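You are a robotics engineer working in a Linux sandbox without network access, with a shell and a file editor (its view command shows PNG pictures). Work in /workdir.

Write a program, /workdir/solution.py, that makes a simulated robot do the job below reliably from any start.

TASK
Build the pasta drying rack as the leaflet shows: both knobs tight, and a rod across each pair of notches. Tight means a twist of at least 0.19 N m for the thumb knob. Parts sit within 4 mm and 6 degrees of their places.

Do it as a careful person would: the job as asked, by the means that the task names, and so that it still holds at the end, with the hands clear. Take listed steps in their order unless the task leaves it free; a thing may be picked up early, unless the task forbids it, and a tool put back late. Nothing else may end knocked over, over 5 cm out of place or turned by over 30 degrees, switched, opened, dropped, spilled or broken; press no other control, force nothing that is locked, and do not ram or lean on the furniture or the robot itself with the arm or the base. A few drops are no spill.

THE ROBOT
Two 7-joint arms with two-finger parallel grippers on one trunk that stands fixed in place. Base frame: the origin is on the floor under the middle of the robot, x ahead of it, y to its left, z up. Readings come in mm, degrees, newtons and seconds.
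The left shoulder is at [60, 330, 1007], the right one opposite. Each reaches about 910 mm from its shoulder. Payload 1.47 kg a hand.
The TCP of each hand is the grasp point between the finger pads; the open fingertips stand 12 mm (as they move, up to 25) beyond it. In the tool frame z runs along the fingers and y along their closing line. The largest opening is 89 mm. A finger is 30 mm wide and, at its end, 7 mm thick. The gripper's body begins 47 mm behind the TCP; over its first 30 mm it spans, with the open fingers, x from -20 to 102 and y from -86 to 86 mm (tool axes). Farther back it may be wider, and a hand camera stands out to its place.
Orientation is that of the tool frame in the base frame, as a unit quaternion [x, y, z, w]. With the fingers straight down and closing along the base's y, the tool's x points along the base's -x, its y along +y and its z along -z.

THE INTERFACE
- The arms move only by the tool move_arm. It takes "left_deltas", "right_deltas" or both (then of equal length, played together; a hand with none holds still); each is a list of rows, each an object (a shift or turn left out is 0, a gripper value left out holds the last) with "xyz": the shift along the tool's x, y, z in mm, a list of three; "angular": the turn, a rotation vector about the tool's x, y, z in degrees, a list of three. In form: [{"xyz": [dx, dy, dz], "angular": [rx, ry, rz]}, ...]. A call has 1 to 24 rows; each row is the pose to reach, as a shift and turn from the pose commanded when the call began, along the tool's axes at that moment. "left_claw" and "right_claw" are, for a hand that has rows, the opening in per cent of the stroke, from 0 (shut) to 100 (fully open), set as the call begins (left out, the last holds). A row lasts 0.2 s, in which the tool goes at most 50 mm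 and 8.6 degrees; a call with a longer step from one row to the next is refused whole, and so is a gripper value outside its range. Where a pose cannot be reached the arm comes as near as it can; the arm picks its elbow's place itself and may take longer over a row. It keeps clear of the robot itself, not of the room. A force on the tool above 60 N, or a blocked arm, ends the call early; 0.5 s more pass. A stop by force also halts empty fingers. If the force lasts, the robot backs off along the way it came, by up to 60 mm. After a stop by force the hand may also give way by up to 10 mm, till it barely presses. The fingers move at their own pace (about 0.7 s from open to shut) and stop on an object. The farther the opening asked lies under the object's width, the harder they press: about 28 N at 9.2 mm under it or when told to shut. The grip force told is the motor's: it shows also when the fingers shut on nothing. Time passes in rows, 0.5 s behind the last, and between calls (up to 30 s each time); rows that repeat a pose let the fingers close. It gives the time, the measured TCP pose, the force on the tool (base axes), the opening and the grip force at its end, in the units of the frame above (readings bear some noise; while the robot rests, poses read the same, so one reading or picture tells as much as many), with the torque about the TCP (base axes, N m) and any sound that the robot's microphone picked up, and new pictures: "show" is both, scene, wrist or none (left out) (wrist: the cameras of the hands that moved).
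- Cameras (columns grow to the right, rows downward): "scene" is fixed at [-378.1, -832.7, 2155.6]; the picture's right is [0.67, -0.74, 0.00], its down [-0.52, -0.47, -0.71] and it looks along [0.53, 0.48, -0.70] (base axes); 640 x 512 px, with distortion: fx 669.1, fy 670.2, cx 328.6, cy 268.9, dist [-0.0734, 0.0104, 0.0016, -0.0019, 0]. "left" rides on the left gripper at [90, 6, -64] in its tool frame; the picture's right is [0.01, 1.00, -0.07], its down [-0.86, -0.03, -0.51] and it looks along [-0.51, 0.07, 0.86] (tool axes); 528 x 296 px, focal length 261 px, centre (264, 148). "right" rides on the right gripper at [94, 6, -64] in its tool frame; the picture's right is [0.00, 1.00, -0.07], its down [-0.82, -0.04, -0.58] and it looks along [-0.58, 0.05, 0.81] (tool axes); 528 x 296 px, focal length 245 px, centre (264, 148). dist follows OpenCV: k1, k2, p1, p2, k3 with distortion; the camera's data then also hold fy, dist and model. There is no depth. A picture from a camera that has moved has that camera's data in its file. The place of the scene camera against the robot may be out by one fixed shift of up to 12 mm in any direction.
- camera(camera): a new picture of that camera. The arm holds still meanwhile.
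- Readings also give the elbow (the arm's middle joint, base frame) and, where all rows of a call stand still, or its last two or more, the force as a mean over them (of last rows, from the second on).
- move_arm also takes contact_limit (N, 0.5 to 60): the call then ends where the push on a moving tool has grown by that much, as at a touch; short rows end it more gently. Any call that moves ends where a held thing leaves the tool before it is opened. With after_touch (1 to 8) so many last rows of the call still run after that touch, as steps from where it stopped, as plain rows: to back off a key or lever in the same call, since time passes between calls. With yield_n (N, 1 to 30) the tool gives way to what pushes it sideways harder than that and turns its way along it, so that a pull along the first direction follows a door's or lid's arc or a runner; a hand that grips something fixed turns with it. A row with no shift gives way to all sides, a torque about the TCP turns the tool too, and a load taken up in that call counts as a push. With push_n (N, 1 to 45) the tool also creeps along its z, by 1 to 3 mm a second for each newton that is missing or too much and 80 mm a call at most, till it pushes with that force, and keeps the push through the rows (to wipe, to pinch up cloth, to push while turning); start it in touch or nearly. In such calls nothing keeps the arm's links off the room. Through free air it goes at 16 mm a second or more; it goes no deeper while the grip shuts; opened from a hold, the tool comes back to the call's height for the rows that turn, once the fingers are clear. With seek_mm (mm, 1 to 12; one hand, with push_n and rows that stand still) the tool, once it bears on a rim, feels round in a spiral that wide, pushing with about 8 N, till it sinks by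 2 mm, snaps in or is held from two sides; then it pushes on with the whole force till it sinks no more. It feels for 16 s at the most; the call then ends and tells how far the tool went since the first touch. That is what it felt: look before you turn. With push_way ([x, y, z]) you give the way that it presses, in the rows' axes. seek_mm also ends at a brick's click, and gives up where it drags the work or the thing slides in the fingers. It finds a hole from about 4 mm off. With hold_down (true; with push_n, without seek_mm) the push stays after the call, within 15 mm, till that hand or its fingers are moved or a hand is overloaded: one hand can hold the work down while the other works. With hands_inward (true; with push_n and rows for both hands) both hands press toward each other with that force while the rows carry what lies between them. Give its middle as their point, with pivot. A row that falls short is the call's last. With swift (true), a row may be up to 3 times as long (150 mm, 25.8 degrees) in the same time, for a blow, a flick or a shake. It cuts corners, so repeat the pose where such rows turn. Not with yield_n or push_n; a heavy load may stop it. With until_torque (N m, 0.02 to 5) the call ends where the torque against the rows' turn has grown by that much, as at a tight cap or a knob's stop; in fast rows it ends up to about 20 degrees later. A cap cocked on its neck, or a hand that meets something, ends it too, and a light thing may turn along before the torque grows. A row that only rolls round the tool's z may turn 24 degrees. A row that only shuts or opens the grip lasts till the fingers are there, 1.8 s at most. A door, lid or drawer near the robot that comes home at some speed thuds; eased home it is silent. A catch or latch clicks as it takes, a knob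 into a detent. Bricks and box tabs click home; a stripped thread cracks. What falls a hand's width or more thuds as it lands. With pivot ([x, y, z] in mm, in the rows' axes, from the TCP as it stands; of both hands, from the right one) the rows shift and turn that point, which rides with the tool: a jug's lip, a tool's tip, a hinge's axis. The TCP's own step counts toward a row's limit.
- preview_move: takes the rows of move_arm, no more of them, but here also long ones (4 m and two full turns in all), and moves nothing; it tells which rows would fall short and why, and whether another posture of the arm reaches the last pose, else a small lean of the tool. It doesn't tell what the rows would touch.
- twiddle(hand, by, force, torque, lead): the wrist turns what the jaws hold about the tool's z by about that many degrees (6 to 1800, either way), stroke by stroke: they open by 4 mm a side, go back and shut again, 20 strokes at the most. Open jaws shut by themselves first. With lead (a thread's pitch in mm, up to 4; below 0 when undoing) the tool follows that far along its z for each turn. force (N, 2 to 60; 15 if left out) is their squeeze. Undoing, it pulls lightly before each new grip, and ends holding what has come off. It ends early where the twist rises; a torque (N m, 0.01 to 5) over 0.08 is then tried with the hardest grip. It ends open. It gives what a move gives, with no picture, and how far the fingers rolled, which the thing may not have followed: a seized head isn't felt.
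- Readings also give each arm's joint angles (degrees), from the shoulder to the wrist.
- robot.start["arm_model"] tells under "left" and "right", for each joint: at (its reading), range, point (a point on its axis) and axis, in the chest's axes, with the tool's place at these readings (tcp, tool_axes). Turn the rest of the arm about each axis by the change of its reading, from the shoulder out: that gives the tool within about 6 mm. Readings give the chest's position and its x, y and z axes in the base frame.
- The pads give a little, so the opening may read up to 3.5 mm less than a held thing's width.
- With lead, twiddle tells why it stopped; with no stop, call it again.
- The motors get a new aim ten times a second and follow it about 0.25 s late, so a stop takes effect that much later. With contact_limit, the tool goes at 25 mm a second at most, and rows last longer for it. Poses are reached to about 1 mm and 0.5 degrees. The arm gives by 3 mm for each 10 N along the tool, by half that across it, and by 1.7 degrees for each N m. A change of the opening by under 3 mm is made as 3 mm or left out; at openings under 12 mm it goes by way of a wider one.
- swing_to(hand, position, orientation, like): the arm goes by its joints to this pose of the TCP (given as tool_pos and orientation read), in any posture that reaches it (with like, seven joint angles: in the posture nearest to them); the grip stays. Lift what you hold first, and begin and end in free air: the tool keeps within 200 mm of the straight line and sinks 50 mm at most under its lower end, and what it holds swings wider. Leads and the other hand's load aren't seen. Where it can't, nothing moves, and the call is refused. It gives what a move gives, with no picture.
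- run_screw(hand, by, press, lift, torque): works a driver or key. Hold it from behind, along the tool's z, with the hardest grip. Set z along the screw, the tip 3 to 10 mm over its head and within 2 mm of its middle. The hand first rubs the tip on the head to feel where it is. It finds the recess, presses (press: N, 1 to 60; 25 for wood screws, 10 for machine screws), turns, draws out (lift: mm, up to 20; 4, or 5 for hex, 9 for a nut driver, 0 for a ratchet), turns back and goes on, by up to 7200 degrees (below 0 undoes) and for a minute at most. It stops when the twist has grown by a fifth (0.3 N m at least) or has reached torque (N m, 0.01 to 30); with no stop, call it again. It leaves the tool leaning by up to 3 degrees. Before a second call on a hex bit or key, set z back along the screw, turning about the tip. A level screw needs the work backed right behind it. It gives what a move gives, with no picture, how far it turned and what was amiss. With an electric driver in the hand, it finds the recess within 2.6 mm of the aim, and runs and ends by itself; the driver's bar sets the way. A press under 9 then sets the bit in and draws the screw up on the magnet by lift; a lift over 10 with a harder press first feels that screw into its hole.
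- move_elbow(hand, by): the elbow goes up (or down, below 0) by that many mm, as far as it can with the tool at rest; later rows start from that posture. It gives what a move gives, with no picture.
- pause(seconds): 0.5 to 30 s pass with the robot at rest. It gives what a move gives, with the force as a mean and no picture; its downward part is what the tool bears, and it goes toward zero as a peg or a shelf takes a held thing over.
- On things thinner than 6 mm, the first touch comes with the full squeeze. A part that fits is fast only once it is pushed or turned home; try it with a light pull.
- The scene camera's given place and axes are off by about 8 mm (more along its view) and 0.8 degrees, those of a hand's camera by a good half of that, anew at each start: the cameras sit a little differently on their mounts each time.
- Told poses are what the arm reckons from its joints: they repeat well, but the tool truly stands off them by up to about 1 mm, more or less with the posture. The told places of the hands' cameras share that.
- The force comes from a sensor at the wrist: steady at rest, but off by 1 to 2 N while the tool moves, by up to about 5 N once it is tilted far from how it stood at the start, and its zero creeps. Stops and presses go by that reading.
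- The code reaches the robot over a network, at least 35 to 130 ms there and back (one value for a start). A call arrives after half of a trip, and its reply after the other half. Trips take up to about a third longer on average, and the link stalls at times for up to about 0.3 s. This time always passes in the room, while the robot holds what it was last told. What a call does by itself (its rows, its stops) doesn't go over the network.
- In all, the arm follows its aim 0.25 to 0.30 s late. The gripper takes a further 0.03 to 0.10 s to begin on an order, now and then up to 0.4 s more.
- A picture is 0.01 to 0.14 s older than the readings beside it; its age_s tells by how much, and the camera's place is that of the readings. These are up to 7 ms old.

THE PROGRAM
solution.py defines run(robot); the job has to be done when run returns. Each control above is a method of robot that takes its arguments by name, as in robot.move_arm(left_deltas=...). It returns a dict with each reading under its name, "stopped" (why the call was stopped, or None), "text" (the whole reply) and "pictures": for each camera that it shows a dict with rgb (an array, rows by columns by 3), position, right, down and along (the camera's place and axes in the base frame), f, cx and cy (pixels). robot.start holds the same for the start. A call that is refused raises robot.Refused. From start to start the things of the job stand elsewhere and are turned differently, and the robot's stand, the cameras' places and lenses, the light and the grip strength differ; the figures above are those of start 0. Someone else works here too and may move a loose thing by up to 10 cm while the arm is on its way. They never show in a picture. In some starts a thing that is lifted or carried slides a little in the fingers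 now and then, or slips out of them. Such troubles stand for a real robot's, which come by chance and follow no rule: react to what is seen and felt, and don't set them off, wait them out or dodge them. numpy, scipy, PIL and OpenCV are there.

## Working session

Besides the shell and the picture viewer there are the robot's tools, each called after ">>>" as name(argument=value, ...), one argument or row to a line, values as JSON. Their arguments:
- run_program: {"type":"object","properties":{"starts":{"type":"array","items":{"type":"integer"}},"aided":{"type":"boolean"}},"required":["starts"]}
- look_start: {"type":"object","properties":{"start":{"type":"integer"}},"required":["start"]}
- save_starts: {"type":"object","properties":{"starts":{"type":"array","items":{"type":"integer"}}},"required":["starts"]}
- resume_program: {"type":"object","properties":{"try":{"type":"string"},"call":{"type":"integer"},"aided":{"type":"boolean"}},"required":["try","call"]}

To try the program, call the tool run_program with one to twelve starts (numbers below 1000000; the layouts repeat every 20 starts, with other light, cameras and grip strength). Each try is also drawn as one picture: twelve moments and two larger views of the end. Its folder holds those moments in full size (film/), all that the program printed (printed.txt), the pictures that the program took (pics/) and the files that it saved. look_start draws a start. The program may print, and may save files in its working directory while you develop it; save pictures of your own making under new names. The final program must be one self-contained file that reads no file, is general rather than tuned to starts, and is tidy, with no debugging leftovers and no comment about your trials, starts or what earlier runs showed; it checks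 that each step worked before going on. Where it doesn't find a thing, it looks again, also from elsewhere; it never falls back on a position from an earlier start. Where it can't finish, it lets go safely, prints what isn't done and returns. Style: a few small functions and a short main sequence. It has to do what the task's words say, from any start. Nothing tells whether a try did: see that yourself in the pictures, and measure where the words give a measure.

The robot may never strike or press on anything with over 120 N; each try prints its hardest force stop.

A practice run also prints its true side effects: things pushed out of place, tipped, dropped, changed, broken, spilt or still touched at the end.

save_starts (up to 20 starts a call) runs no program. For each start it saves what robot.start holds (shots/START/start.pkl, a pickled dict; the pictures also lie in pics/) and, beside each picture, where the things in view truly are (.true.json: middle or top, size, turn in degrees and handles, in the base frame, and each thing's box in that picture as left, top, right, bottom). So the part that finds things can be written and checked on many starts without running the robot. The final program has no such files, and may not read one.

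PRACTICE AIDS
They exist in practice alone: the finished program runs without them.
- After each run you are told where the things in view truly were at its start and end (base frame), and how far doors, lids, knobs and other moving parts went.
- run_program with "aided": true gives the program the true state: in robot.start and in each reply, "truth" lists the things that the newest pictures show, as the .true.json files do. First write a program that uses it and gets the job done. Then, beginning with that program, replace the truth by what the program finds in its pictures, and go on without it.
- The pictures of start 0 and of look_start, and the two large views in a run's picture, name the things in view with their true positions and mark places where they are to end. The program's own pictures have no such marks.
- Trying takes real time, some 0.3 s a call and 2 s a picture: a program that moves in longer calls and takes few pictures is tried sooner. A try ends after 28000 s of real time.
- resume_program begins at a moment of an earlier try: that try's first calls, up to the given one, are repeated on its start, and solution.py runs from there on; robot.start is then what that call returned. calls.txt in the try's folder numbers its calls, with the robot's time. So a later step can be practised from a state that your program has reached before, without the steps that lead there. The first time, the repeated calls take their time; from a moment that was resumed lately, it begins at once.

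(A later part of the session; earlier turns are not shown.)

```bash
cd /workdir/dev && wc -l p1_vision.py p2_arm.py p3_job.py && cat p3_job.py | sed -n 1,420p
```

```text
  417 p1_vision.py
  244 p2_arm.py
  701 p3_job.py
 1362 total


# ---------------------------------------------------------------- finding things

UNSEEN = box((200, 1200), 2000, (0, 1020))  # kept clear of until the things in it are found
SURVEY = {'left': ((400, 420, 28), (620, 480, 28), (800, 280, 55), (800, 40, 55), (640, 160, 28), (420, 60, 28)),
          'right': ((400, -300, 28), (620, -300, 28), (560, -40, 28))}  # x, y and the tool's pitch

# Sides to look from: the camera's turn from outward, the tool's pitch, and the distance.
FROM_AFAR = (-130, 0, 380), (-60, -20, 360), (0, 40, 400), (60, -20, 360), (130, 0, 380)
FROM_NEARBY = (100, 0, 240), (0, 45, 260), (-100, 0, 240)
FROM_CLOSE = (-110, -15, 200), (0, -15, 200), (110, -15, 200)
FROM_ABOVE = (-70, 10, 420), (0, 28, 420), (70, 10, 420)

PLAIN, SURE, GONE = .72, .6, .5  # shares of its outline with which a part shows plainly, is there, is gone


class Seat:
    """A place in the rack, at an offset from the parts in the seats that bear it."""

    def __init__(self, kind, bearers=(), offset=(0, 0, 0), facing=None):
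        self.kind, self.bearers, self.offset, self.facing = kind, bearers, offset, facing
        self.part, self.loose = None, kind is KNOB

    @property
    def ready(self):
        return all(seat.part and seat.ready for seat in self.bearers)

    @property
    def done(self):
        return self.part and not self.loose

    @property
    def ground(self):
        return self.bearers[0].ground if self.bearers else self

    @property
    def ideal(self):
        """Its pose in a rack without any play."""
        if not self.bearers:
            return self.pose
        return np.mean([seat.ideal for seat in self.bearers], 0) @ shift(*self.offset)

    @property
    def pose(self):
        """Where its part belongs. One that rests on two others is centred over the base, lengthwise."""
        if not self.bearers:
            return self.part.aligned(self.facing)
        points = [apply(seat.part.aligned(seat.pose), self.offset) for seat in self.bearers]
        middle, along, level = np.mean(points, 0), unit(points[0] - points[-1]), self.ground.pose
        way = middle - level[:3, 3]
        way -= along * (along[:2] @ way[:2])
        return about(level, nudge([*way, *np.degrees(np.cross(unit(level[:3, 0]), along))]))

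    @property
    def entry(self):
        """Where its part is let go of: a knob atop its thread, a rod a little inward so as not to tip the posts."""
        return self.pose @ shift(0, -self.offset[1] / 100, THREAD * (self.kind is KNOB))

    def holds(self, part, slack):
        """Whether the part sits in it. Only a rod can be a little off, lengthwise; a loose knob sits higher."""
        error = inv(rigid(self.pose)) @ part.aligned(self.pose)
        away = error[:3, 3] - [0, 0, np.clip(error[2, 3], 0, THREAD) * self.loose]
        away /= 1 if self.kind is ROD else 1.5, 1.5, 2
        turned = rotvec(error) * [self.kind is not ROD, 1, self.kind is not KNOB]
        return part.kind is self.kind and norm(away) < slack and norm(turned) < 1.5 * slack


THREAD = 6.3  # how far a knob goes down as it is tightened
NOTCHES = -36, 100, -68, 68, -100, 36  # from far to near on each side, keeping the posts balanced
SWAYS = 0, -4, 4  # how far the posts may have tipped in their sockets


def rack_seats(base, arm):
    """The seats in the leaflet's order, with y pointing away from that arm."""
    ground = Seat(BASE, facing=base.aligned(arm.facing(base.pose[:3, 3]) @ turn(z=-90)))
    ground.part = base
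    posts = [Seat(POST, [ground], (x, 0, 168)) for x in (90, -90)]
    bars = [Seat(BAR, [post], (0, 0, 23)) for post in posts]
    knobs = [Seat(KNOB, [bar], (0, 0, 25)) for bar in reversed(bars)]
    return [ground, *posts, *bars, *knobs, *(Seat(ROD, bars, (0, y, 5)) for y in NOTCHES)]


class Bench:
    """The two arms, and what is known of the things on the table."""

    def __init__(self, robot):
        self.arms = [Arm(robot, side) for side in SURVEY]
        self.table = shift(z=740)  # a usual height, to aim the first pictures by
        self.fixtures, self.parts, self.seats, self.spots = [UNSEEN], [], [], []
        self.setbacks = 0
        self.last_seen = {}  # for a kind, where a part of it went missing

    @property
    def size(self):
        return self.table[0, 0]

    @property
    def rack(self):
        return [seat.part for seat in self.seats if seat.part]

    def spares(self, kind):
        return [part for part in self.parts if part.kind is kind and part not in self.rack]

    def missing(self, kind):
        return kind.count - sum(part.kind is kind for part in (*self.parts, self.arm.held) if part)

    def boxes(self, *but):
        return [part.box for part in self.parts if part not in but]

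    def screens(self, *but):
        return self.boxes(*but) + [self.arm.pose @ load for load in self.arm.load]

    def obstacles(self, *but, arm=None):
        """The boxes that an arm has to keep clear of, with the other arm's column and its parked hand."""
        other = next(other for other in self.arms if other is not (arm or self.arm))
        column, hand = shift(*other.pivots[0]) @ box(140, 140, (-300, 70)), other.pose @ box(220, 220, (-300, 25))
        return self.fixtures + self.boxes(*but) + [column] + [hand] * other.parked

    def doubts(self, count):
        """Chance costs that make the choices differ after setbacks."""
        return np.random.default_rng(self.setbacks).uniform(0, 12 * max(0, self.setbacks - 1), count)

    def travel(self, pose):
        arm, obstacles = self.arm, self.obstacles()
        if not (arm.travel(pose, obstacles) or arm.travel(arm.home, obstacles) and arm.travel(pose, obstacles)):
            raise Setback(f'the {arm.side} arm finds no clear way')

    def use(self, arm):
        """Makes way for this arm by parking the other one."""
        for self.arm in self.arms:
            if self.arm is not arm and not self.arm.parked:
                self.travel(self.arm.home)
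        self.arm = arm

    def glance(self, point, yaw, pitch, reach, part=None):
        """A picture of the point, from as nearly that side and distance as the arm can take it."""
        unsure = [pose @ kind.shape.box for kind, pose in self.last_seen.items() if self.missing(kind)]
        arm, obstacles = self.arm, self.obstacles() + unsure + ([part.box] if part else [])
        changes = sorted(product((0, 15, 30, 45), (0, 25, -25, 50, -50), (0, 40, 90, 150)),
                         key=lambda c: c[0] + abs(c[1]) + c[2] / 3)
        poses = [shift(*point) @ arm.facing(point) @ turn(y=-tilt) @ turn(z=yaw + aside) @ DOWN @ turn(y=pitch)
                 @ shift(*-arm.mount[:3, 3] - (reach + more) * unit(np.array([-.47, .06, .88])))
                 for tilt, aside, more in changes]
        room = arm.room(arm.solve(poses), hand_boxes(arm.opening) + arm.load, obstacles).min(1)
        screens = box_faces(self.boxes(part) if part else [])
        for pose in np.array(poses)[room > MARGIN + 2]:
            if not hidden((pose @ arm.mount)[:3, 3], point[None], screens)[0] and arm.travel(pose, obstacles):
                return [arm.picture()]
        return []

    def survey(self, arm):
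        self.use(arm)
        return [view for x, y, pitch in SURVEY[arm.side]
                for view in self.glance(np.array([x, y, self.table[2, 3]]), 0, pitch, 500)]

    def look(self, pose, sides, part=None):
        return [view for side in sides for view in self.glance(pose[:3, 3], *side, part)]

    def look_across(self, pose, reach):
        """Two opposite views, with the pose's x running across the pictures."""
        x, y = (self.arm.facing(pose[:3, 3]).T @ pose)[:2, 0]
        return self.look(pose, [(np.degrees(np.arctan2(y, x)) + side, 0, reach) for side in (90, -90)])

    def look_at_rack(self):
        return self.look_across(self.rack[0].pose @ shift(z=185), 290)

    def refit(self, part, views):
        kind, slides = part.kind, range(-24, 25, 12) if part.kind is ROD else [0]
        fits = [fit_pose(kind, part.pose @ shift(x=x), views, self.screens(part), kind.spread) for x in slides]
        return max(fits, key=lambda fit: merit(fit) - distance(fit.pose, part.pose) / 2)

    def measure(self, part, views):
        """Measures the part anew. Gives the share of it that is there: all, if it is out of sight."""
        fit = self.refit(part, views)
        if fit.count > 30 and fit.share > SURE:
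            part.pose = fit.pose
        return fit.share if fit.count > 30 else 1

    def rack_in_place(self, views):
        """Whether most of what shows of the rack is where it was."""
        fits = [(self.refit(part, views), part.pose) for part in self.rack]
        return sum(fit.count * (1 if fit.share > SURE and distance(fit.pose, pose) < 3 else -1)
                   for fit, pose in fits) >= 0

    def forget(self, part):
        self.parts.remove(part)
        self.last_seen[part.kind] = part.pose
        for seat in self.seats:
            seat.part = None if seat.part is part else seat.part

    def admit(self, kind, fit):
        """Takes a missing part into account if it shows where no other one is. Dark spots can pass for a knob."""
        part, least = Part(kind, fit.pose), PLAIN if kind is KNOB and self.setbacks < 3 else SURE
        apart = all(distance(part.box, other) > 11 for other in self.boxes())
        if self.missing(kind) and apart and fit.count > 60 and fit.share > least:
            self.parts.append(part)

    def fit_closely(self, part, patch):
        """Fits a part to pictures from close by: resting as its patch does or, if that isn't plain, propped up."""
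        def best(guesses):
            return max((fit_guise(part.kind, guess, views, self.boxes()) for guess in guesses), key=merit)

        views, middle = self.look(part.box, FROM_CLOSE, part), shift(*part.box[:3, 3])
        fit = best([patch, shift(*(middle - patch @ part.kind.shape.box)[:3, 3]) @ patch])
        if part.kind is KNOB or fit.share > PLAIN:
            return fit
        slants = [shift(z=8) @ middle @ spin @ turn(x=10) @ inv(middle @ spin) @ part.pose for spin in spins(60)]
        fit = best([fit.pose, part.pose, *slants])
        return best([fit.pose])

    def identify(self, kind, views):
        """Looks for the missing parts of a kind on the table. What isn't plain is seen from close by."""
        for rest in kind.rests:
            if not self.missing(kind) or not views:
                return
            tall = [part.box for part in self.parts if part.kind is not BASE]
            found = patches(kind, self.table @ rest, views, tall)[:self.missing(kind) + 8]
            fits = [fit_guise(kind, pose, views, self.boxes()) for _, pose in found]
            ratings = [score + fit.share * fit.count / (fit.count + 50) for (score, _), fit in zip(found, fits)]
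            for rating, fit, (_, pose) in sorted(zip(ratings, fits, found), key=lambda item: -item[0]):
                if not self.missing(kind) or rating < .9:
                    break
                if kind is KNOB or fit.share < PLAIN or fit.count < 800:
                    fit = self.fit_closely(Part(kind, fit.pose), pose)
                self.admit(kind, fit)

    def search(self, kind):
        """Looks for what is missing of a kind: near its last place, on the rack, then all over the table."""
        if self.missing(kind) and kind in self.last_seen:
            views = self.look(shift(*self.last_seen[kind][:2, 3]) @ self.table, FROM_ABOVE)
            if not self.rack_in_place(views):
                self.inspect()
            self.identify(kind, views)
        if self.missing(kind):
            self.inspect()
        for arm in sorted(self.arms, key=lambda arm: arm is not self.arm):
            if self.missing(kind):
                self.identify(kind, self.survey(arm))

    def find_rack(self, riders, views):
        """The pose of a base that may have been moved, with these parts on it."""
        base = self.rack[0]
        above = self.look(base.pose, FROM_ABOVE)
        found = Part(BASE, find_base(above, self.table)).aligned(base.pose)
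        fits = [fit_pose(BASE, guess, views + above, self.screens(base, *riders)
                         + [guess @ inv(base.pose) @ part.box for part in riders], BASE.spread)
                for guess in (base.pose, *(found @ shift(x, y) for x, y in product((-16, -8, 0, 8, 16), (-8, 0, 8))))]
        fit = max(fits, key=merit)
        if fit.share < SURE:
            raise Setback('the base does not show clearly')
        return fit.pose

    def follow_rack(self, riders):
        """Measures the base, and takes it that these parts on it went along. Gives views of them."""
        base, before, views = self.rack[0], self.rack[0].pose, self.look_at_rack()
        if self.measure(base, views) < .75:
            base.pose = self.find_rack(riders, views)
        for part in riders:
            part.pose = base.pose @ inv(before) @ part.pose
        if distance(base.pose, before) > 10:
            views = self.look_at_rack()
        for part in riders:
            guesses = [base.pose @ turn(x=sway) @ inv(base.pose) @ part.pose for sway in SWAYS]
            fits = [fit_pose(part.kind, guess, views, self.screens(part), part.kind.spread) for guess in guesses]
            part.pose = guesses[np.argmax([merit(fit) - 4 * abs(sway) for fit, sway in zip(fits, SWAYS)])]
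        return views

    def inspect(self, *parts):
        """Measures the rack and these parts on it, and sees which seats are filled."""
        riders = [*self.rack[1:], *parts]
        views = self.follow_rack(riders)
        for part in riders:
            if self.measure(part, views) < GONE and (part in parts or part.kind is ROD) and not self.arm.held:
                self.forget(part)
        for seat in self.seats:
            if seat.ready and (not seat.part or seat.kind is ROD) and not self.arm.held:
                if not seat.part and self.missing(seat.kind):
                    self.admit(seat.kind, self.refit(Part(seat.kind, seat.entry), views))
                slack = 3.6 if seat.part else 2.8
                seat.part = next((part for part in self.parts if seat.holds(part, slack)), None)


def find_base(views, table):
    found = patches(BASE, table, views, []) if views else []
    if not found:
        raise Setback('the base is not in sight')
    return found[0][1]


def calibrate(views, *guesses):
    """Finds the error of one camera together with the base's pose and size, from the best of these guesses."""
    def placed(guess, x):
        return guess @ shift(*x[6:9]) @ turn(z=x[9]) @ grow(1 + x[10])

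    def fitted(guess):
        x, share, _ = fit_edges(BASE.shape, views, [], lambda x, v: v.pose @ inv(v.pose @ nudge(x)) @ placed(guess, x),
                                (4, 4, 7, .6, .6, .6, 10, 10, 10, 3, .05), len(REACHES))
        return share, nudge(x), placed(guess, x)

    share, error, pose = max(map(fitted, guesses), key=lambda item: item[0])
    if share < PLAIN:
        raise Setback('the base does not show clearly')
    views[0].camera.error = views[0].camera.error @ error
    return pose


def first_look(bench, arm):
    """Surveys the table with one arm and calibrates its camera on the base."""
    views = bench.survey(arm)
    arm.camera.grey = np.median([view.image[:200] for view in views], (0, 1, 2))
    views += bench.look(find_base(views, bench.table) @ BASE.shape.box, FROM_AFAR)
    pose = calibrate(views, *(find_base(views, bench.table @ grow(size)) for size in (.94, 1, 1.06)))
    bench.table = shift(z=pose[2, 3]) @ grow(norm(pose[:3, 0]))
    return views, Part(BASE, pose)


def mat_spots(bench):
    """Places on the mat of the posts and crossbars, halfway between them."""
    pairs = sorted(product(bench.spares(POST), bench.spares(BAR)), key=lambda p: distance(p[0].pose, p[1].pose))
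    return [shift(*(post.pose + bar.pose)[:2, 3] / 2, bar.pose[2, 3]) @ grow(bench.size) @ shift(z=-11)
            for post, bar in pairs[:2]]


def explore(bench):
    """Finds the table, the leaflet and all the parts."""
    left, right = bench.arms
    bench.fixtures, bench.parts = [UNSEEN], []
    views, base = first_look(bench, left)
    bench.parts = [base]
    bench.identify(POST, views)
    bench.fixtures = [rigid(bench.table) @ box((200, 1200), 2000, (-50, 0)), find_leaflet(views, bench.table)]
    bench.fixtures += [post.pose @ box(35, 35, (-158, -141)) for post in bench.parts[1:]]
    views += bench.look(base.box, FROM_NEARBY)
    base.pose = calibrate(views, base.pose)
    more = first_look(bench, right)[0] + bench.look(base.box, FROM_NEARBY)
    base.pose = calibrate(more, base.pose)
    bench.table = shift(z=base.pose[2, 3]) @ grow(norm(base.pose[:3, 0]))
    bench.parts, bench.seats = [base], rack_seats(base, right)
    bench.measure(base, views)
    bench.use(left)
    for kind in KINDS:
        bench.identify(kind, views + more)
        bench.search(kind)
    bench.spots = mat_spots(bench)
    return True


# ---------------------------------------------------------------- choosing grasps

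def holds_on(kind, handles, size):
    """Poses of the tool on a part, in the part's frame, and how much each is to be avoided."""
    width = kind.width * size
    options = [(handle @ grow(1 / size) @ DOWN @ turn(y=pitch) @ shift(aside, 0, depth - fingertip(width)),
                1.5 * norm(handle[:3, 3]) + 8 * (kind.pads[0][1] - depth) + 4 * abs(aside))
               for handle, pitch, (aside, depth) in product(handles, range(-180, 180, 15), kind.pads)]
    holds, costs = map(np.array, zip(*options))
    fits = gaps(holds[:, None] @ hand_boxes(width + kind.play), [kind.shape.box])[:, 0] > 2
    return holds[fits], costs[fits]


def underlay(bench, kind, pose):
    """The box of a mat that may lie under a part."""
    top = min(apply(pose, kind.shape.corners)[:, 2].min(), bench.table[2, 3] + 9)
    return shift(*pose[:2, 3], top) @ box(400, 400, (-20, 0))


def rate_holds(bench, arm, part, pose, holds, lift):
    """For each hold on the part, were it at that pose: how awkward it is, and the tool's best pose."""
    hand = hand_boxes(part.kind.width * bench.size + part.kind.play)
    obstacles = bench.obstacles(part, arm=arm) + [underlay(bench, part.kind, pose)]
    tools = (pose @ part.kind.twins)[:, None] @ holds
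    costs = np.full(tools.shape[:2], np.inf)
    free = (lean(tools) < 100) & (distance(pose, shift(*arm.pivots[0])) < 900)
    free[free] = gaps(tools[free][:, None] @ hand, obstacles).min(1) > 1.2
    if free.any():
        at = tools[free]
        joints = arm.solve(np.concatenate([at, shift(z=lift) @ at]))
        room = np.min([*np.split(arm.room(joints, hand, obstacles), 2),
                       *(gaps((at @ shift(z=-z))[:, None] @ hand, obstacles) for z in (BACK / 2, BACK))], 0)
        roofed = np.min([gaps((shift(z=z) @ at)[:, None] @ hand, obstacles) for z in (100, 150, 200)], (0, 2)) < 15
        joints = joints.reshape(2, -1, 7)
        spare = np.minimum(joints - JOINT_LIMITS[:, 0], JOINT_LIMITS[:, 1] - joints)[..., 3:].min((0, 2))
        cost = (lean(at) + abs(joints[0, :, 6]) / 15 + abs(joints[0, :, 0]) + (60 / room.clip(5)).sum(1)
                + 60 / spare.clip(1) + 40 * roofed + bench.doubts(len(at)))
        costs[free] = np.where((room.min(1) > 1) & (np.ptp(joints, axis=0).max(1) < 40) & (spare > 3), cost, np.inf)
    return costs.min(0), tools[costs.argmin(0), np.arange(len(holds))]


def plan_grasp(bench, part, stops):
    """How to take the part so that it can go to the first of these poses, by way of the others if
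    need be. Gives the arm, the hold, the tool's pose and the number of the stop to go to, or None."""
    holds, hold_costs = holds_on(part.kind, part.kind.handles, bench.size)
    rated = [[rate_holds(bench, arm, part, pose, holds, part.kind.lift) for arm in bench.arms]
             for pose in (part.pose, *stops)]
    costs = np.array([[cost for cost, _ in row] for row in rated])
    moves = costs[:, None] + costs + hold_costs + [[100 if arm is bench.arm else 120] for arm in bench.arms]
    chain = shortest_chain(np.nan_to_num(moves.min((2, 3)), posinf=0))
    if not chain:
        return None
    arm, hold = np.unravel_index(moves[0, chain[1]].argmin(), costs.shape[1:])
    return bench.arms[arm], holds[hold], rated[0][arm][1][hold], chain[1] - 1


def lay_bys(bench, kind):
    """Poses in which a knob can be laid down, to be taken anew."""
    ways = [shift(z=14), shift(z=7) @ DOWN] + [shift(z=22) @ spin @ turn(x=90) for spin in spins(45)]
    poses = [spot @ way for spot in bench.spots for way in ways if kind is KNOB]
    return [pose for pose in poses if gaps([pose @ kind.shape.box], bench.boxes()).min() > 10]


# ---------------------------------------------------------------- handling

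TWISTS = .26, .26, .24, .22, .21  # N m, for a knob that has to take 0.19; the lesser ones for where something slips


def still_there(bench, part, views):
    """Measures a part from over its handle. From there, a rod's ends show too poorly to go by."""
    before = part.pose
```

```bash
cd /workdir/dev && sed -n 420,701p p3_job.py
```

```text
    before = part.pose
    share = bench.measure(part, views)
    along = (inv(part.pose) @ before)[0, 3] * (part.kind is ROD)
    part.pose = part.pose @ shift(x=along)
    return share > SURE and abs(along) < 18


def reach_for(bench, part, hold):
    """Brings the open fingers round the part, seeing on the way that it is still there."""
    arm, play = bench.arm, part.kind.play
    roomy = gaps(part.pose @ hold @ hand_boxes(part.width + 2 * play), bench.obstacles(part)).min() > 1
    arm.open_to(part.width + (2 if roomy else 1) * play)
    bench.travel(arm.backed(part.pose @ hold))
    views = [arm.picture()]
    there = still_there(bench, part, views)
    if there:
        arm.move(arm.backed(part.pose @ hold @ shift(z=8)))
        if not arm.move(part.pose @ hold, step=4, contact_limit=6):
            arm.move(arm.aim @ shift(z=-2))
        there = still_there(bench, part, views + [arm.picture()])
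        if there and distance(arm.pose, part.pose @ hold) < 7 + bench.setbacks:
            return
        arm.move(arm.backed(arm.aim))
    bench.forget(part)
    raise Setback(f'the fingers do not get round a {part.kind.name}' if there else
                  f'a {part.kind.name} is no longer where it was')


def let_go(arm, part):
    arm.held = None
    arm.open_to(part.width + part.kind.play)
    arm.move(arm.backed(arm.aim), step=12)


def pick(bench, part, hold):
    arm = bench.arm
    reach_for(bench, part, hold)
    arm.open_to(0)
    off = inv(arm.pose) @ part.pose @ hold
    arm.held, arm.hold, arm.slip = part, hold, shift(off[0, 3], 0, off[2, 3]) @ turn(y=rotvec(off)[1])
    bench.forget(part)
    if not (arm.gripping and arm.move(shift(z=part.kind.lift) @ arm.aim, step=10) and arm.gripping):
        raise Setback(f'a {part.kind.name} did not come up')


def see_slip(arm, view):
    """Measures how the part lies in the fingers now. How far it has slid down is left to touch."""
    def slipped(x, twist):
        return pads @ shift(x[0], 0, x[1]) @ turn(y=x[2] + twist) @ inv(pads) @ arm.grip

    def fitted(twist):
        fits = [fit_edges(arm.held.kind.shape, [view], [], lambda x, _: (
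            shift(z=x[3] - slide) @ arm.pose @ shift(y=x[4]) @ turn(x=x[5]) @ slipped(x, twist)),
            (.7, .7, 2, 4, 1, 1), 8) for slide in (0, 6, 12)]
        x, share, _ = max(fits, key=lambda fit: min(fit[1], PLAIN))
        return share - abs(twist) / 100, slipped(x, twist)

    pads = shift(*min((arm.grip @ arm.held.kind.handles)[:, :3, 3], key=norm))
    rating, grip = max(map(fitted, (0, 7, -7, 14, -14, 21, -21)), key=lambda item: item[0])
    if rating > GONE:
        arm.slip = grip @ arm.hold


def touch_down(arm, pose):
    """Lowers the held part over that pose till it bears; gives its height above the pose then."""
    arm.move(shift(z=arm.aim[2, 3] - pose[2, 3]) @ pose)
    arm.move(shift(z=-6) @ pose, step=3, contact_limit=arm.held.kind.push)
    if not arm.gripping:
        raise Setback(f'a {arm.held.kind.name} slipped out')
    return arm.pose[2, 3] - pose[2, 3]


def set_in(arm, pose):
    """Lowers the held part into its seat, and tells whether it went in.

    Unless it plainly does, it touches the rim beside the seat, and feels about till it sinks under that.
    """
    def aside(radius, angle):
        return shift(*apply(turn(z=angle), pose[:3, 1])[:2] * radius) @ pose

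    kind = arm.held.kind
    if kind is not KNOB and touch_down(arm, pose) < 5:
        return True
    arm.move(shift(z=kind.lift) @ pose, step=10)
    rim = touch_down(arm, aside(7.5, 0))
    for radius, angle in ((0, 0), *product((1.8, 3.6), (0, 180, 90, 270, 45, 225, 135, 315))):
        arm.move(shift(z=4) @ arm.aim)
        if touch_down(arm, aside(radius, angle)) < rim - kind.sinks:
            return True
    return False


def place(bench, pose, seat=None):
    """Puts the held part at that pose, which is the seat's if one is given, and lets go of it."""
    arm, part = bench.arm, bench.arm.held
    (cost,), (tool,) = rate_holds(bench, arm, part, pose, arm.hold[None], part.kind.lift)
    if np.isinf(cost):
        if seat:
            put_back(bench)
        raise Setback(f'the place of a {part.kind.name} is out of reach')
    pose = tool @ inv(arm.hold)
    bench.travel(shift(z=part.kind.lift) @ tool)
    view = arm.picture()
    see_slip(arm, view)
    if seat and not bench.rack_in_place([view]):
        arm.move(arm.backed(arm.aim))
        if not bench.rack_in_place(bench.look_at_rack()):
            put_back(bench)
            bench.inspect()
            raise Setback('the rack is no longer where it was')
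        bench.travel(shift(z=part.kind.lift) @ tool)
    goal = rigid(pose @ inv(arm.grip))
    if not seat and part.kind is not POST:
        touch_down(arm, goal)
    elif not set_in(arm, goal) and seat:
        arm.move(shift(z=part.kind.lift) @ goal)
        if bench.setbacks % 2:
            put_back(bench)
            bench.forget(part)
        bench.inspect()
        raise Setback(f'a {part.kind.name} does not go in')
    part.pose = pose
    bench.parts.append(part)
    let_go(arm, part)
    return part


def put_back(bench):
    if bench.arm.held:
        place(bench, bench.arm.held.pose)


def fetch(bench, kind, spares, goal):
    """Takes up one of the parts for that pose. If it can't go there in one hold, it is laid down in a better way."""
    spares = sorted(spares, key=lambda part: (
        distance(part.pose, goal) > 40, round(part.aligned(goal)[2, 2]), distance(part.pose, goal)))
    for part, stops in product(spares, ([goal], [goal, *lay_bys(bench, kind)])):
        if plan := plan_grasp(bench, part, stops):
            break
    else:
        if spares:
            bench.forget(spares[bench.setbacks % len(spares)])
            bench.search(kind)
        raise Setback(f'there is no {kind.name} that can be taken')
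    arm, hold, tool, stop = plan
    if arm is not bench.arm:
        bench.use(arm)
        bench.inspect()
    part.pose = tool @ inv(hold)
    if part.kind is ROD:
        bench.measure(part, bench.look_across(part.pose, 210))
    pick(bench, part, hold)
    if stop:
        bench.forget(place(bench, stops[stop]))


def square(bench, seat):
    """Squeezes a crossbar, beside the knob, square to the base, if it has turned within its play."""
    arm, bar = bench.arm, seat.part
    if abs(rotvec(inv(seat.pose) @ bar.aligned(seat.pose))[2]) < .8:
        return
    holds, hold_costs = holds_on(BAR, BAR.handles[1:2], bench.size)
    costs, tools = rate_holds(bench, arm, bar, seat.pose, holds, 0)
    if np.isfinite(costs.min()):
        tool = tools[(costs + hold_costs).argmin()]
        arm.open_to(bar.width + 2 * BAR.play)
        bench.travel(arm.backed(tool))
        if arm.move(tool, step=4, contact_limit=3):
            arm.open_to(0)
        let_go(arm, bar)
        bench.inspect()


def tighten(bench, seat):
    """Gives the knob a run of turns. It is tight once it stops at the torque, down on its crossbar."""
    knob = seat.part
    knob.pose = shift(*knob.pose[:3, 3]) @ grow(bench.size)
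    hold = grow(1 / bench.size) @ DOWN @ shift(z=-18)
    for arm in sorted(bench.arms, key=lambda arm: arm is not bench.arm):
        (cost,), (tool,) = rate_holds(bench, arm, knob, knob.pose, hold[None], 0)
        if np.isfinite(cost):
            break
    else:
        raise Setback('a knob is out of reach')
    bench.use(arm)
    knob.pose = tool @ inv(hold)
    reach_for(bench, knob, hold)
    arm.move(shift(*knob.pose[:3, 3] - (tool @ inv(hold))[:3, 3]) @ tool)
    at_torque = arm.screw(TWISTS)
    knob.pose[2, 3] = (arm.pose @ inv(hold))[2, 3]
    let_go(arm, knob)
    if at_torque:
        bench.inspect()
        seat.loose = knob.pose[2, 3] - seat.pose[2, 3] > 3
        square(bench, seat.bearers[0])


# ---------------------------------------------------------------- the job

def turn_knobs(bench):
    """Lays a knob that is upside down on its side, while there is most room. Tells whether there is none."""
    put_back(bench)
    bench.search(KNOB)
    upturned = [knob for knob in bench.spares(KNOB) if knob.pose[2, 2] < -.5]
    if upturned:
        fetch(bench, KNOB, upturned, bench.rack[0].pose @ shift(z=216))
    return not upturned


def mount(bench, kind):
    """Takes the next step on the first seat of this kind that isn't done, or tells that all are."""
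    seat = next((seat for seat in bench.seats if seat.kind is kind and not seat.done), None)
    if not seat:
        return True
    if seat.part:
        tighten(bench, seat)
    elif bench.arm.held:
        bench.inspect(place(bench, seat.entry, seat))
    else:
        bench.search(kind)
        if not seat.part:
            fetch(bench, kind, bench.spares(kind), seat.entry)
    if seat.done:
        bench.setbacks = 0
    return False


def right_posts(bench):
    """Draws the posts upright by the last rod, if they have tipped. Tells whether they stand upright."""
    seat = bench.seats[-1]
    if not mount(bench, ROD):
        return False
    if all(abs((inv(bar.ideal) @ bar.part.pose)[1, 3]) < 3.5 for bar in seat.bearers):
        return True
    rod, plan = seat.part, plan_grasp(bench, seat.part, [seat.ideal])
    if plan:
        arm, hold, tool, _ = plan
        bench.use(arm)
        rod.pose = tool @ inv(hold)
        reach_for(bench, rod, hold)
        arm.open_to(0)
        arm.move(rigid(Part(ROD, seat.ideal).aligned(rod.pose) @ hold), step=2, contact_limit=8)
        let_go(arm, rod)
    bench.inspect()
    raise Setback('the posts were not upright')


def withdraw(bench):
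    put_back(bench)
    bench.use(None)
    return True


def persist(bench, step, *details):
    """Repeats the step till it tells that it is through, unless there are too many setbacks in a row."""
    bench.setbacks = 0
    for _ in range(80):
        arm = bench.arm
        try:
            if arm.held and not arm.gripping:
                bench.last_seen[arm.held.kind] = shift(*(arm.pose @ arm.grip - arm.held.pose)[:2, 3]) @ arm.held.pose
                let_go(arm, arm.held)
            if step(bench, *details):
                return True
        except (Setback, arm.robot.Refused) as setback:
            print(f'Setback: {setback}.')
            bench.setbacks += 1
            if bench.setbacks > 6:
                break
    return False


def run(robot):
    bench = Bench(robot)
    built = persist(bench, explore) and persist(bench, mount, POST)
    if built:
        persist(bench, turn_knobs)
        built = all(persist(bench, mount, kind) for kind in (BAR, KNOB, ROD)) and persist(bench, right_posts)
    if not persist(bench, withdraw):
        print('Not done: the hands are not clear.')
    undone = ', '.join(seat.kind.name for seat in bench.seats if not seat.done)
    print('The rack is built.' if built else f"Not done: {undone or 'the whole rack'}.")
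```

```bash
cd /workdir/dev && cat p2_arm.py; cat tip.py
```

```text
# ---------------------------------------------------------------- the arms

DOWN = turn(x=180)
JOINT_LIMITS = np.array([(-170, 170), (-112, 114), (-1, 1), (30, 178), (-120, 120), (-90, 170), (-160, 160)])
BACK = 70  # how far the hand draws back from a part
MARGIN = 20  # the room that an arm keeps on its way


def fingertip(opening):
    """How far the fingers reach beyond the TCP."""
    return np.sqrt(55 ** 2 - (opening / 2 - 9) ** 2) - 30


def finger_boxes(opening, slack=0):
    inner, tip = opening / 2, fingertip(opening)
    steps = (31, 7, 0, 10), (32, 13.5, 10, 40), (40, 30, 40, 58), (44, 48, 58, 100)
    return [side @ box(width + 2 * slack, (inner - slack, inner + thick + slack), (tip - back, tip - front + slack))
            for width, thick, front, back in steps for side in spins(180)]


def hand_boxes(opening):
    return finger_boxes(opening) + [
        box(48, 104, (-82, -47)), box((-60, 42), 108, (-160, -82)),
        box((40, 120), 64, (-104, -47)), box(104, 104, (-295, -160))]


def gaps(boxes, others):
    """For each set of boxes, how far it is at least from each of the others (below 0 if they meet)."""
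    a, b = np.broadcast_arrays(np.array(boxes)[..., None, :3, :], np.array(others)[:, :3])
    between = a[..., 3] - b[..., 3]
    gap = (abs(between) - abs(a[..., :3]).sum(-1) - abs(b[..., :3]).sum(-1)).max(-1)
    near = gap < 2 * MARGIN
    a, b = a[near][..., :3], b[near][..., :3]
    crossed = np.cross(a[..., None], b[..., None, :], axis=1).reshape(-1, 3, 9)
    axes = unit(np.concatenate([a, b, crossed + 1e-6], 2).transpose(0, 2, 1))
    gap[near] = (abs(axes @ between[near][..., None]).sum(2) - (abs(axes @ a) + abs(axes @ b)).sum(2)).max(1)
    return gap.min(-2)


def lean(poses):
    """The angle of the fingers from straight down."""
    return np.degrees(np.arccos(np.clip(-poses[..., 2, 2], -1, 1)))


class Arm:
    def __init__(self, robot, side):
        self.robot, self.side, self.reply = robot, side, robot.start
        model, chest = robot.start['arm_model'][side], robot.start['chest position']
        self.zero, self.axes, self.pivots = model['at'], np.array(model['axis']), np.add(model['point'], chest)
        self.tool = shift(*np.add(model['tcp'], chest))
        self.tool[:3, :3] = self.pose[:3, :3]
        self.mount = inv(self.pose) @ camera_pose(robot.start['pictures'][side])
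        self.home = shift(*self.pivots[0] * [1, 1.4, 1] + [220, 0, 120]) @ DOWN
        self.camera, self.aim = Camera(), self.pose
        self.held = None  # the part in the fingers
        self.hold = self.slip = None  # the tool's intended pose on it, and how far the part is off that

    def reading(self, name):
        return np.array(self.reply[f'{self.side}_{name}'])

    @property
    def pose(self):
        pose = shift(*self.reading('tool_pos'))
        pose[:3, :3] = Rotation.from_quat(self.reading('orientation')).as_matrix()
        return pose

    @property
    def opening(self):
        return float(self.reading('gripper_width'))

    @property
    def parked(self):
        return bool(distance(self.pose, self.home) < 20)

    @property
    def gripping(self):
        return abs(self.opening - self.held.width) < 4

    @property
    def grip(self):
        """The pose of the held part in the tool's frame."""
        return self.slip @ inv(self.hold)

    @property
    def load(self):
        return [self.grip @ self.held.kind.shape.box] if self.held else []

    def facing(self, point):
        """The turn that takes the base frame's x to the way from the shoulder to that point."""
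        x, y, _ = point - self.pivots[0]
        return turn(z=np.degrees(np.arctan2(y, x)))

    def forward(self, joints):
        """For rows of joint angles: the tool's poses, the joints' axes and their pivots."""
        moved, axes, pivots = np.tile(np.eye(4), (len(joints), 1, 1)), [], []
        for axis, pivot, angles in zip(self.axes, self.pivots, (joints - self.zero).T):
            axes.append(moved[:, :3, :3] @ axis)
            pivots.append(moved[:, :3] @ np.r_[pivot, 1])
            moved[:, :3, :3] = moved[:, :3, :3] @ Rotation.from_rotvec(np.outer(np.radians(angles), axis)).as_matrix()
            moved[:, :3, 3] = pivots[-1] - moved[:, :3, :3] @ pivot
        return moved @ self.tool, np.stack(axes, 1), np.stack(pivots, 1)

    def solve(self, poses, wrist=80):
        """Joint angles for these poses with the elbow up, or NaN for those out of easy reach."""
        poses = np.array(poses)
        marks = np.array([[0, 0], [0, 0], [0, -200], [1, 1]])
        joints = np.tile([0., 0, 0, 100, 0, wrist, 0], (len(poses), 1))
        for _ in range(16):
            tools, axes, pivots = self.forward(joints)
            have, want = ((p @ marks)[:, :3].transpose(0, 2, 1) for p in (tools, poses))
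            slopes = np.cross(axes[:, :, None], have[:, None] - pivots[:, :, None]).reshape(-1, 7, 6)
            slopes[:, [2, 6]] = 0
            step = np.linalg.solve(slopes @ slopes.transpose(0, 2, 1) + 50 * np.eye(7),
                                   slopes @ (want - have).reshape(-1, 6, 1))[..., 0]
            joints += np.degrees(step / np.maximum(1, 2 * abs(step).max(1, keepdims=True)))
        tools, axes, _ = self.forward(joints)
        twist = Rotation.from_matrix((poses @ inv(tools))[:, :3, :3]).as_rotvec(degrees=True)
        joints[:, 6] = (twist * axes[:, 6]).sum(1)
        bad = ((abs(want - have).max((1, 2)) > 1) | (abs(joints[:, 5]) < 14)
               | (joints != joints.clip(*JOINT_LIMITS.T)).any(1))
        joints[bad] = self.solve(poses[bad], -60) if wrist > 0 and bad.any() else np.nan
        return joints

    def eased(self, poses):
        """The poses, each leant away from the shoulder as far as it takes to reach it, if a little will do."""
        poses = np.array(poses)
        for _ in range(4):
            short = np.flatnonzero(~(self.solve(poses)[:, 3] > JOINT_LIMITS[3, 0] + 8))
            if not len(short):
                break
            for i in short:
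                facing = self.facing(poses[i, :3, 3])
                poses[i] = about(poses[i], facing @ turn(y=-4) @ facing.T)
        return poses

    def backed(self, pose):
        """The pose from which the open fingers come to this one, and to which they go from it."""
        return self.eased([pose @ shift(z=-BACK)])[0]

    def room(self, joints, hand, obstacles):
        """For rows of joint angles, the gap from hand and forearm to each obstacle."""
        gap = np.full((len(joints), len(obstacles)), -np.inf)
        known = ~np.isnan(joints).any(1)
        if known.any():
            tools, _, pivots = self.forward(joints[known])
            forearm = np.tile(box(100, 100, 100), (len(tools), 4, 1, 1))
            forearm[..., :3, 3] = np.linspace(pivots[:, 5], pivots[:, 3], 4, axis=1)
            gap[known] = gaps(np.concatenate([tools[:, None] @ hand, forearm], 1), obstacles)
        return gap

    def waypoints(self, pose, scatter):
        """Postures: the present one, that for the pose, home, some above and behind, and some at random."""
        detours = [shift(*apply(self.facing(end[:3, 3]), [-back, 0, up])) @ end
                   for end in (self.pose, pose) for up in (30, 80, 150, 240) for back in (0, 70, 150, 240)]
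        nodes = np.r_[[self.reading('joint angles')], self.solve([pose, self.home, *self.eased(detours)])]
        strays = nodes[:2] + np.random.default_rng(0).normal(0, (12, 15, 0, 20, 15, 15, 20), (scatter, 2, 7))
        return np.r_[nodes, strays.reshape(-1, 7).clip(*JOINT_LIMITS.T)]

    def route(self, pose, obstacles, scatter=0):
        """Postures that lead to the pose, clear of the obstacles. A load stays over the table if it can."""
        hand, nodes = hand_boxes(self.opening) + self.load, self.waypoints(pose, scatter)
        need = np.minimum(self.room(nodes, hand, obstacles).min(1) - 2, MARGIN)
        usable = (need == MARGIN) | (np.arange(len(nodes)) < 2) & np.isfinite(need)
        ahead = self.forward(np.nan_to_num(nodes))[0][:, 0, 3]
        overhang = (ahead[:2].min() - ahead).clip(0) * len(self.load)
        lengths = np.where(np.outer(usable, usable), norm(nodes[:, None] - nodes, axis=2) + 30 + overhang, 0)
        checked = set()
        while chain := shortest_chain(lengths):
            legs = [leg for leg in zip(chain, chain[1:]) if leg not in checked]
            if not legs:
                return nodes[chain]
            for a, b in legs:
                checked.add((a, b))
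                way = np.linspace(nodes[a], nodes[b], int(lengths[a, b] / 3))
                if self.room(way, hand, obstacles).min() < min(need[a], need[b]):
                    lengths[a, b] = 0
        return None if scatter else self.route(pose, obstacles, 60)

    def travel(self, pose, obstacles):
        """Swings to the pose by a clear way, and tells whether there was one."""
        chain = self.route(pose, obstacles)
        if chain is None:
            return False
        stops = np.concatenate([np.linspace(a, b, int(abs(b - a)[:6].max() / 35) + 2)[1:]
                                for a, b in zip(chain, chain[1:])])
        for joints, stop in zip(stops, [*self.forward(stops)[0][:-1], pose]):
            try:
                self.reply = self.robot.swing_to(
                    hand=self.side, position=stop[:3, 3].tolist(), like=joints.tolist(),
                    orientation=Rotation.from_matrix(stop[:3, :3]).as_quat().tolist())
            except self.robot.Refused:
                return False
            self.aim = self.pose if self.reply['stopped'] else stop
            if self.reply['stopped']:
                raise Setback(f"the {self.side} arm was stopped: {self.reply['stopped']}")
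        return True

    def move(self, pose, step=20, hold=0, **options):
        """Goes straight to the pose, and tells whether it got there without a stop."""
        change = inv(self.aim) @ pose
        way, angles = change[:3, 3], rotvec(change)
        count = min(24, int(max(norm(way) / step, norm(angles) / 6)) + 1)
        shares = [*np.linspace(0, 1, count + 1)[1:], *[1] * hold]
        rows = [{'xyz': (way * share).tolist(), 'angular': (angles * share).tolist()} for share in shares]
        self.reply = self.robot.move_arm(**{f'{self.side}_deltas': rows}, **options)
        if self.reply['stopped']:
            share = np.clip((inv(self.aim) @ self.pose)[:3, 3] @ way / (way @ way + 1e-6), 0, 1)
            pose = self.aim @ nudge(np.r_[way, angles] * share)
        self.aim = self.pose if 'out of reach' in self.reply['text'] else pose
        return not self.reply['stopped']

    def open_to(self, opening):
        self.move(self.aim, hold=4, **{f'{self.side}_claw': min(100., opening / .89)})

    def screw(self, torques):
        """Spins the knob between the fingers down its thread. Once it binds, it gets short, quick twists,
        which hardly turn the rack along. Tells whether one of them came to its torque."""
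        self.reply = self.robot.twiddle(hand=self.side, by=1800, force=20, torque=.08, lead=1.)
        self.aim, opening = self.pose, self.opening
        if not self.reply['stopped']:
            return False
        self.move(self.aim @ turn(z=-90))
        for torque in torques:
            self.open_to(0)
            if not self.move(self.aim @ turn(z=17), until_torque=torque):
                self.aim = self.pose
                return 'torque' in self.reply['stopped']
            self.open_to(opening)
        return False

    def picture(self):
        screens = [self.pose @ b for b in finger_boxes(self.opening, 1.5)[:6]]
        return View(self.robot.camera(camera=self.side)['pictures'][self.side], self.camera, screens)


def shortest_chain(lengths):
    """The cheapest chain of nodes from 0 to 1, where a length of 0 is no link; empty if there is none."""
    before = dijkstra(lengths, indices=0, return_predecessors=True)[1]
    chain = [1]
    while chain[0] > 0:
        chain.insert(0, before[chain[0]])
    return chain if chain[0] == 0 else []

# ---- drop injection
_let_go = let_go; _n = []
def let_go(arm, part):
    if part.kind is ROD and arm.held and arm.aim[2, 3] > 880:
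        _n.append(1); k = int(arm.robot.start['pictures']['left']['rgb'].sum()) % 3
        if len(_n) == (2, 4, 6)[k]:
            way = unit(np.r_[(part.pose - _bench[0].rack[0].pose)[:2, 3], 0]); print('TIP', len(_n))
            arm.move(shift(*way * 14 - [0, 0, .075 * abs(NOTCHES[len(_n) - 1])]) @ arm.aim, step=2, contact_limit=6)
    return _let_go(arm, part)
_explore = explore; _bench = []
def explore(b): _bench.append(b); return _explore(b)
```

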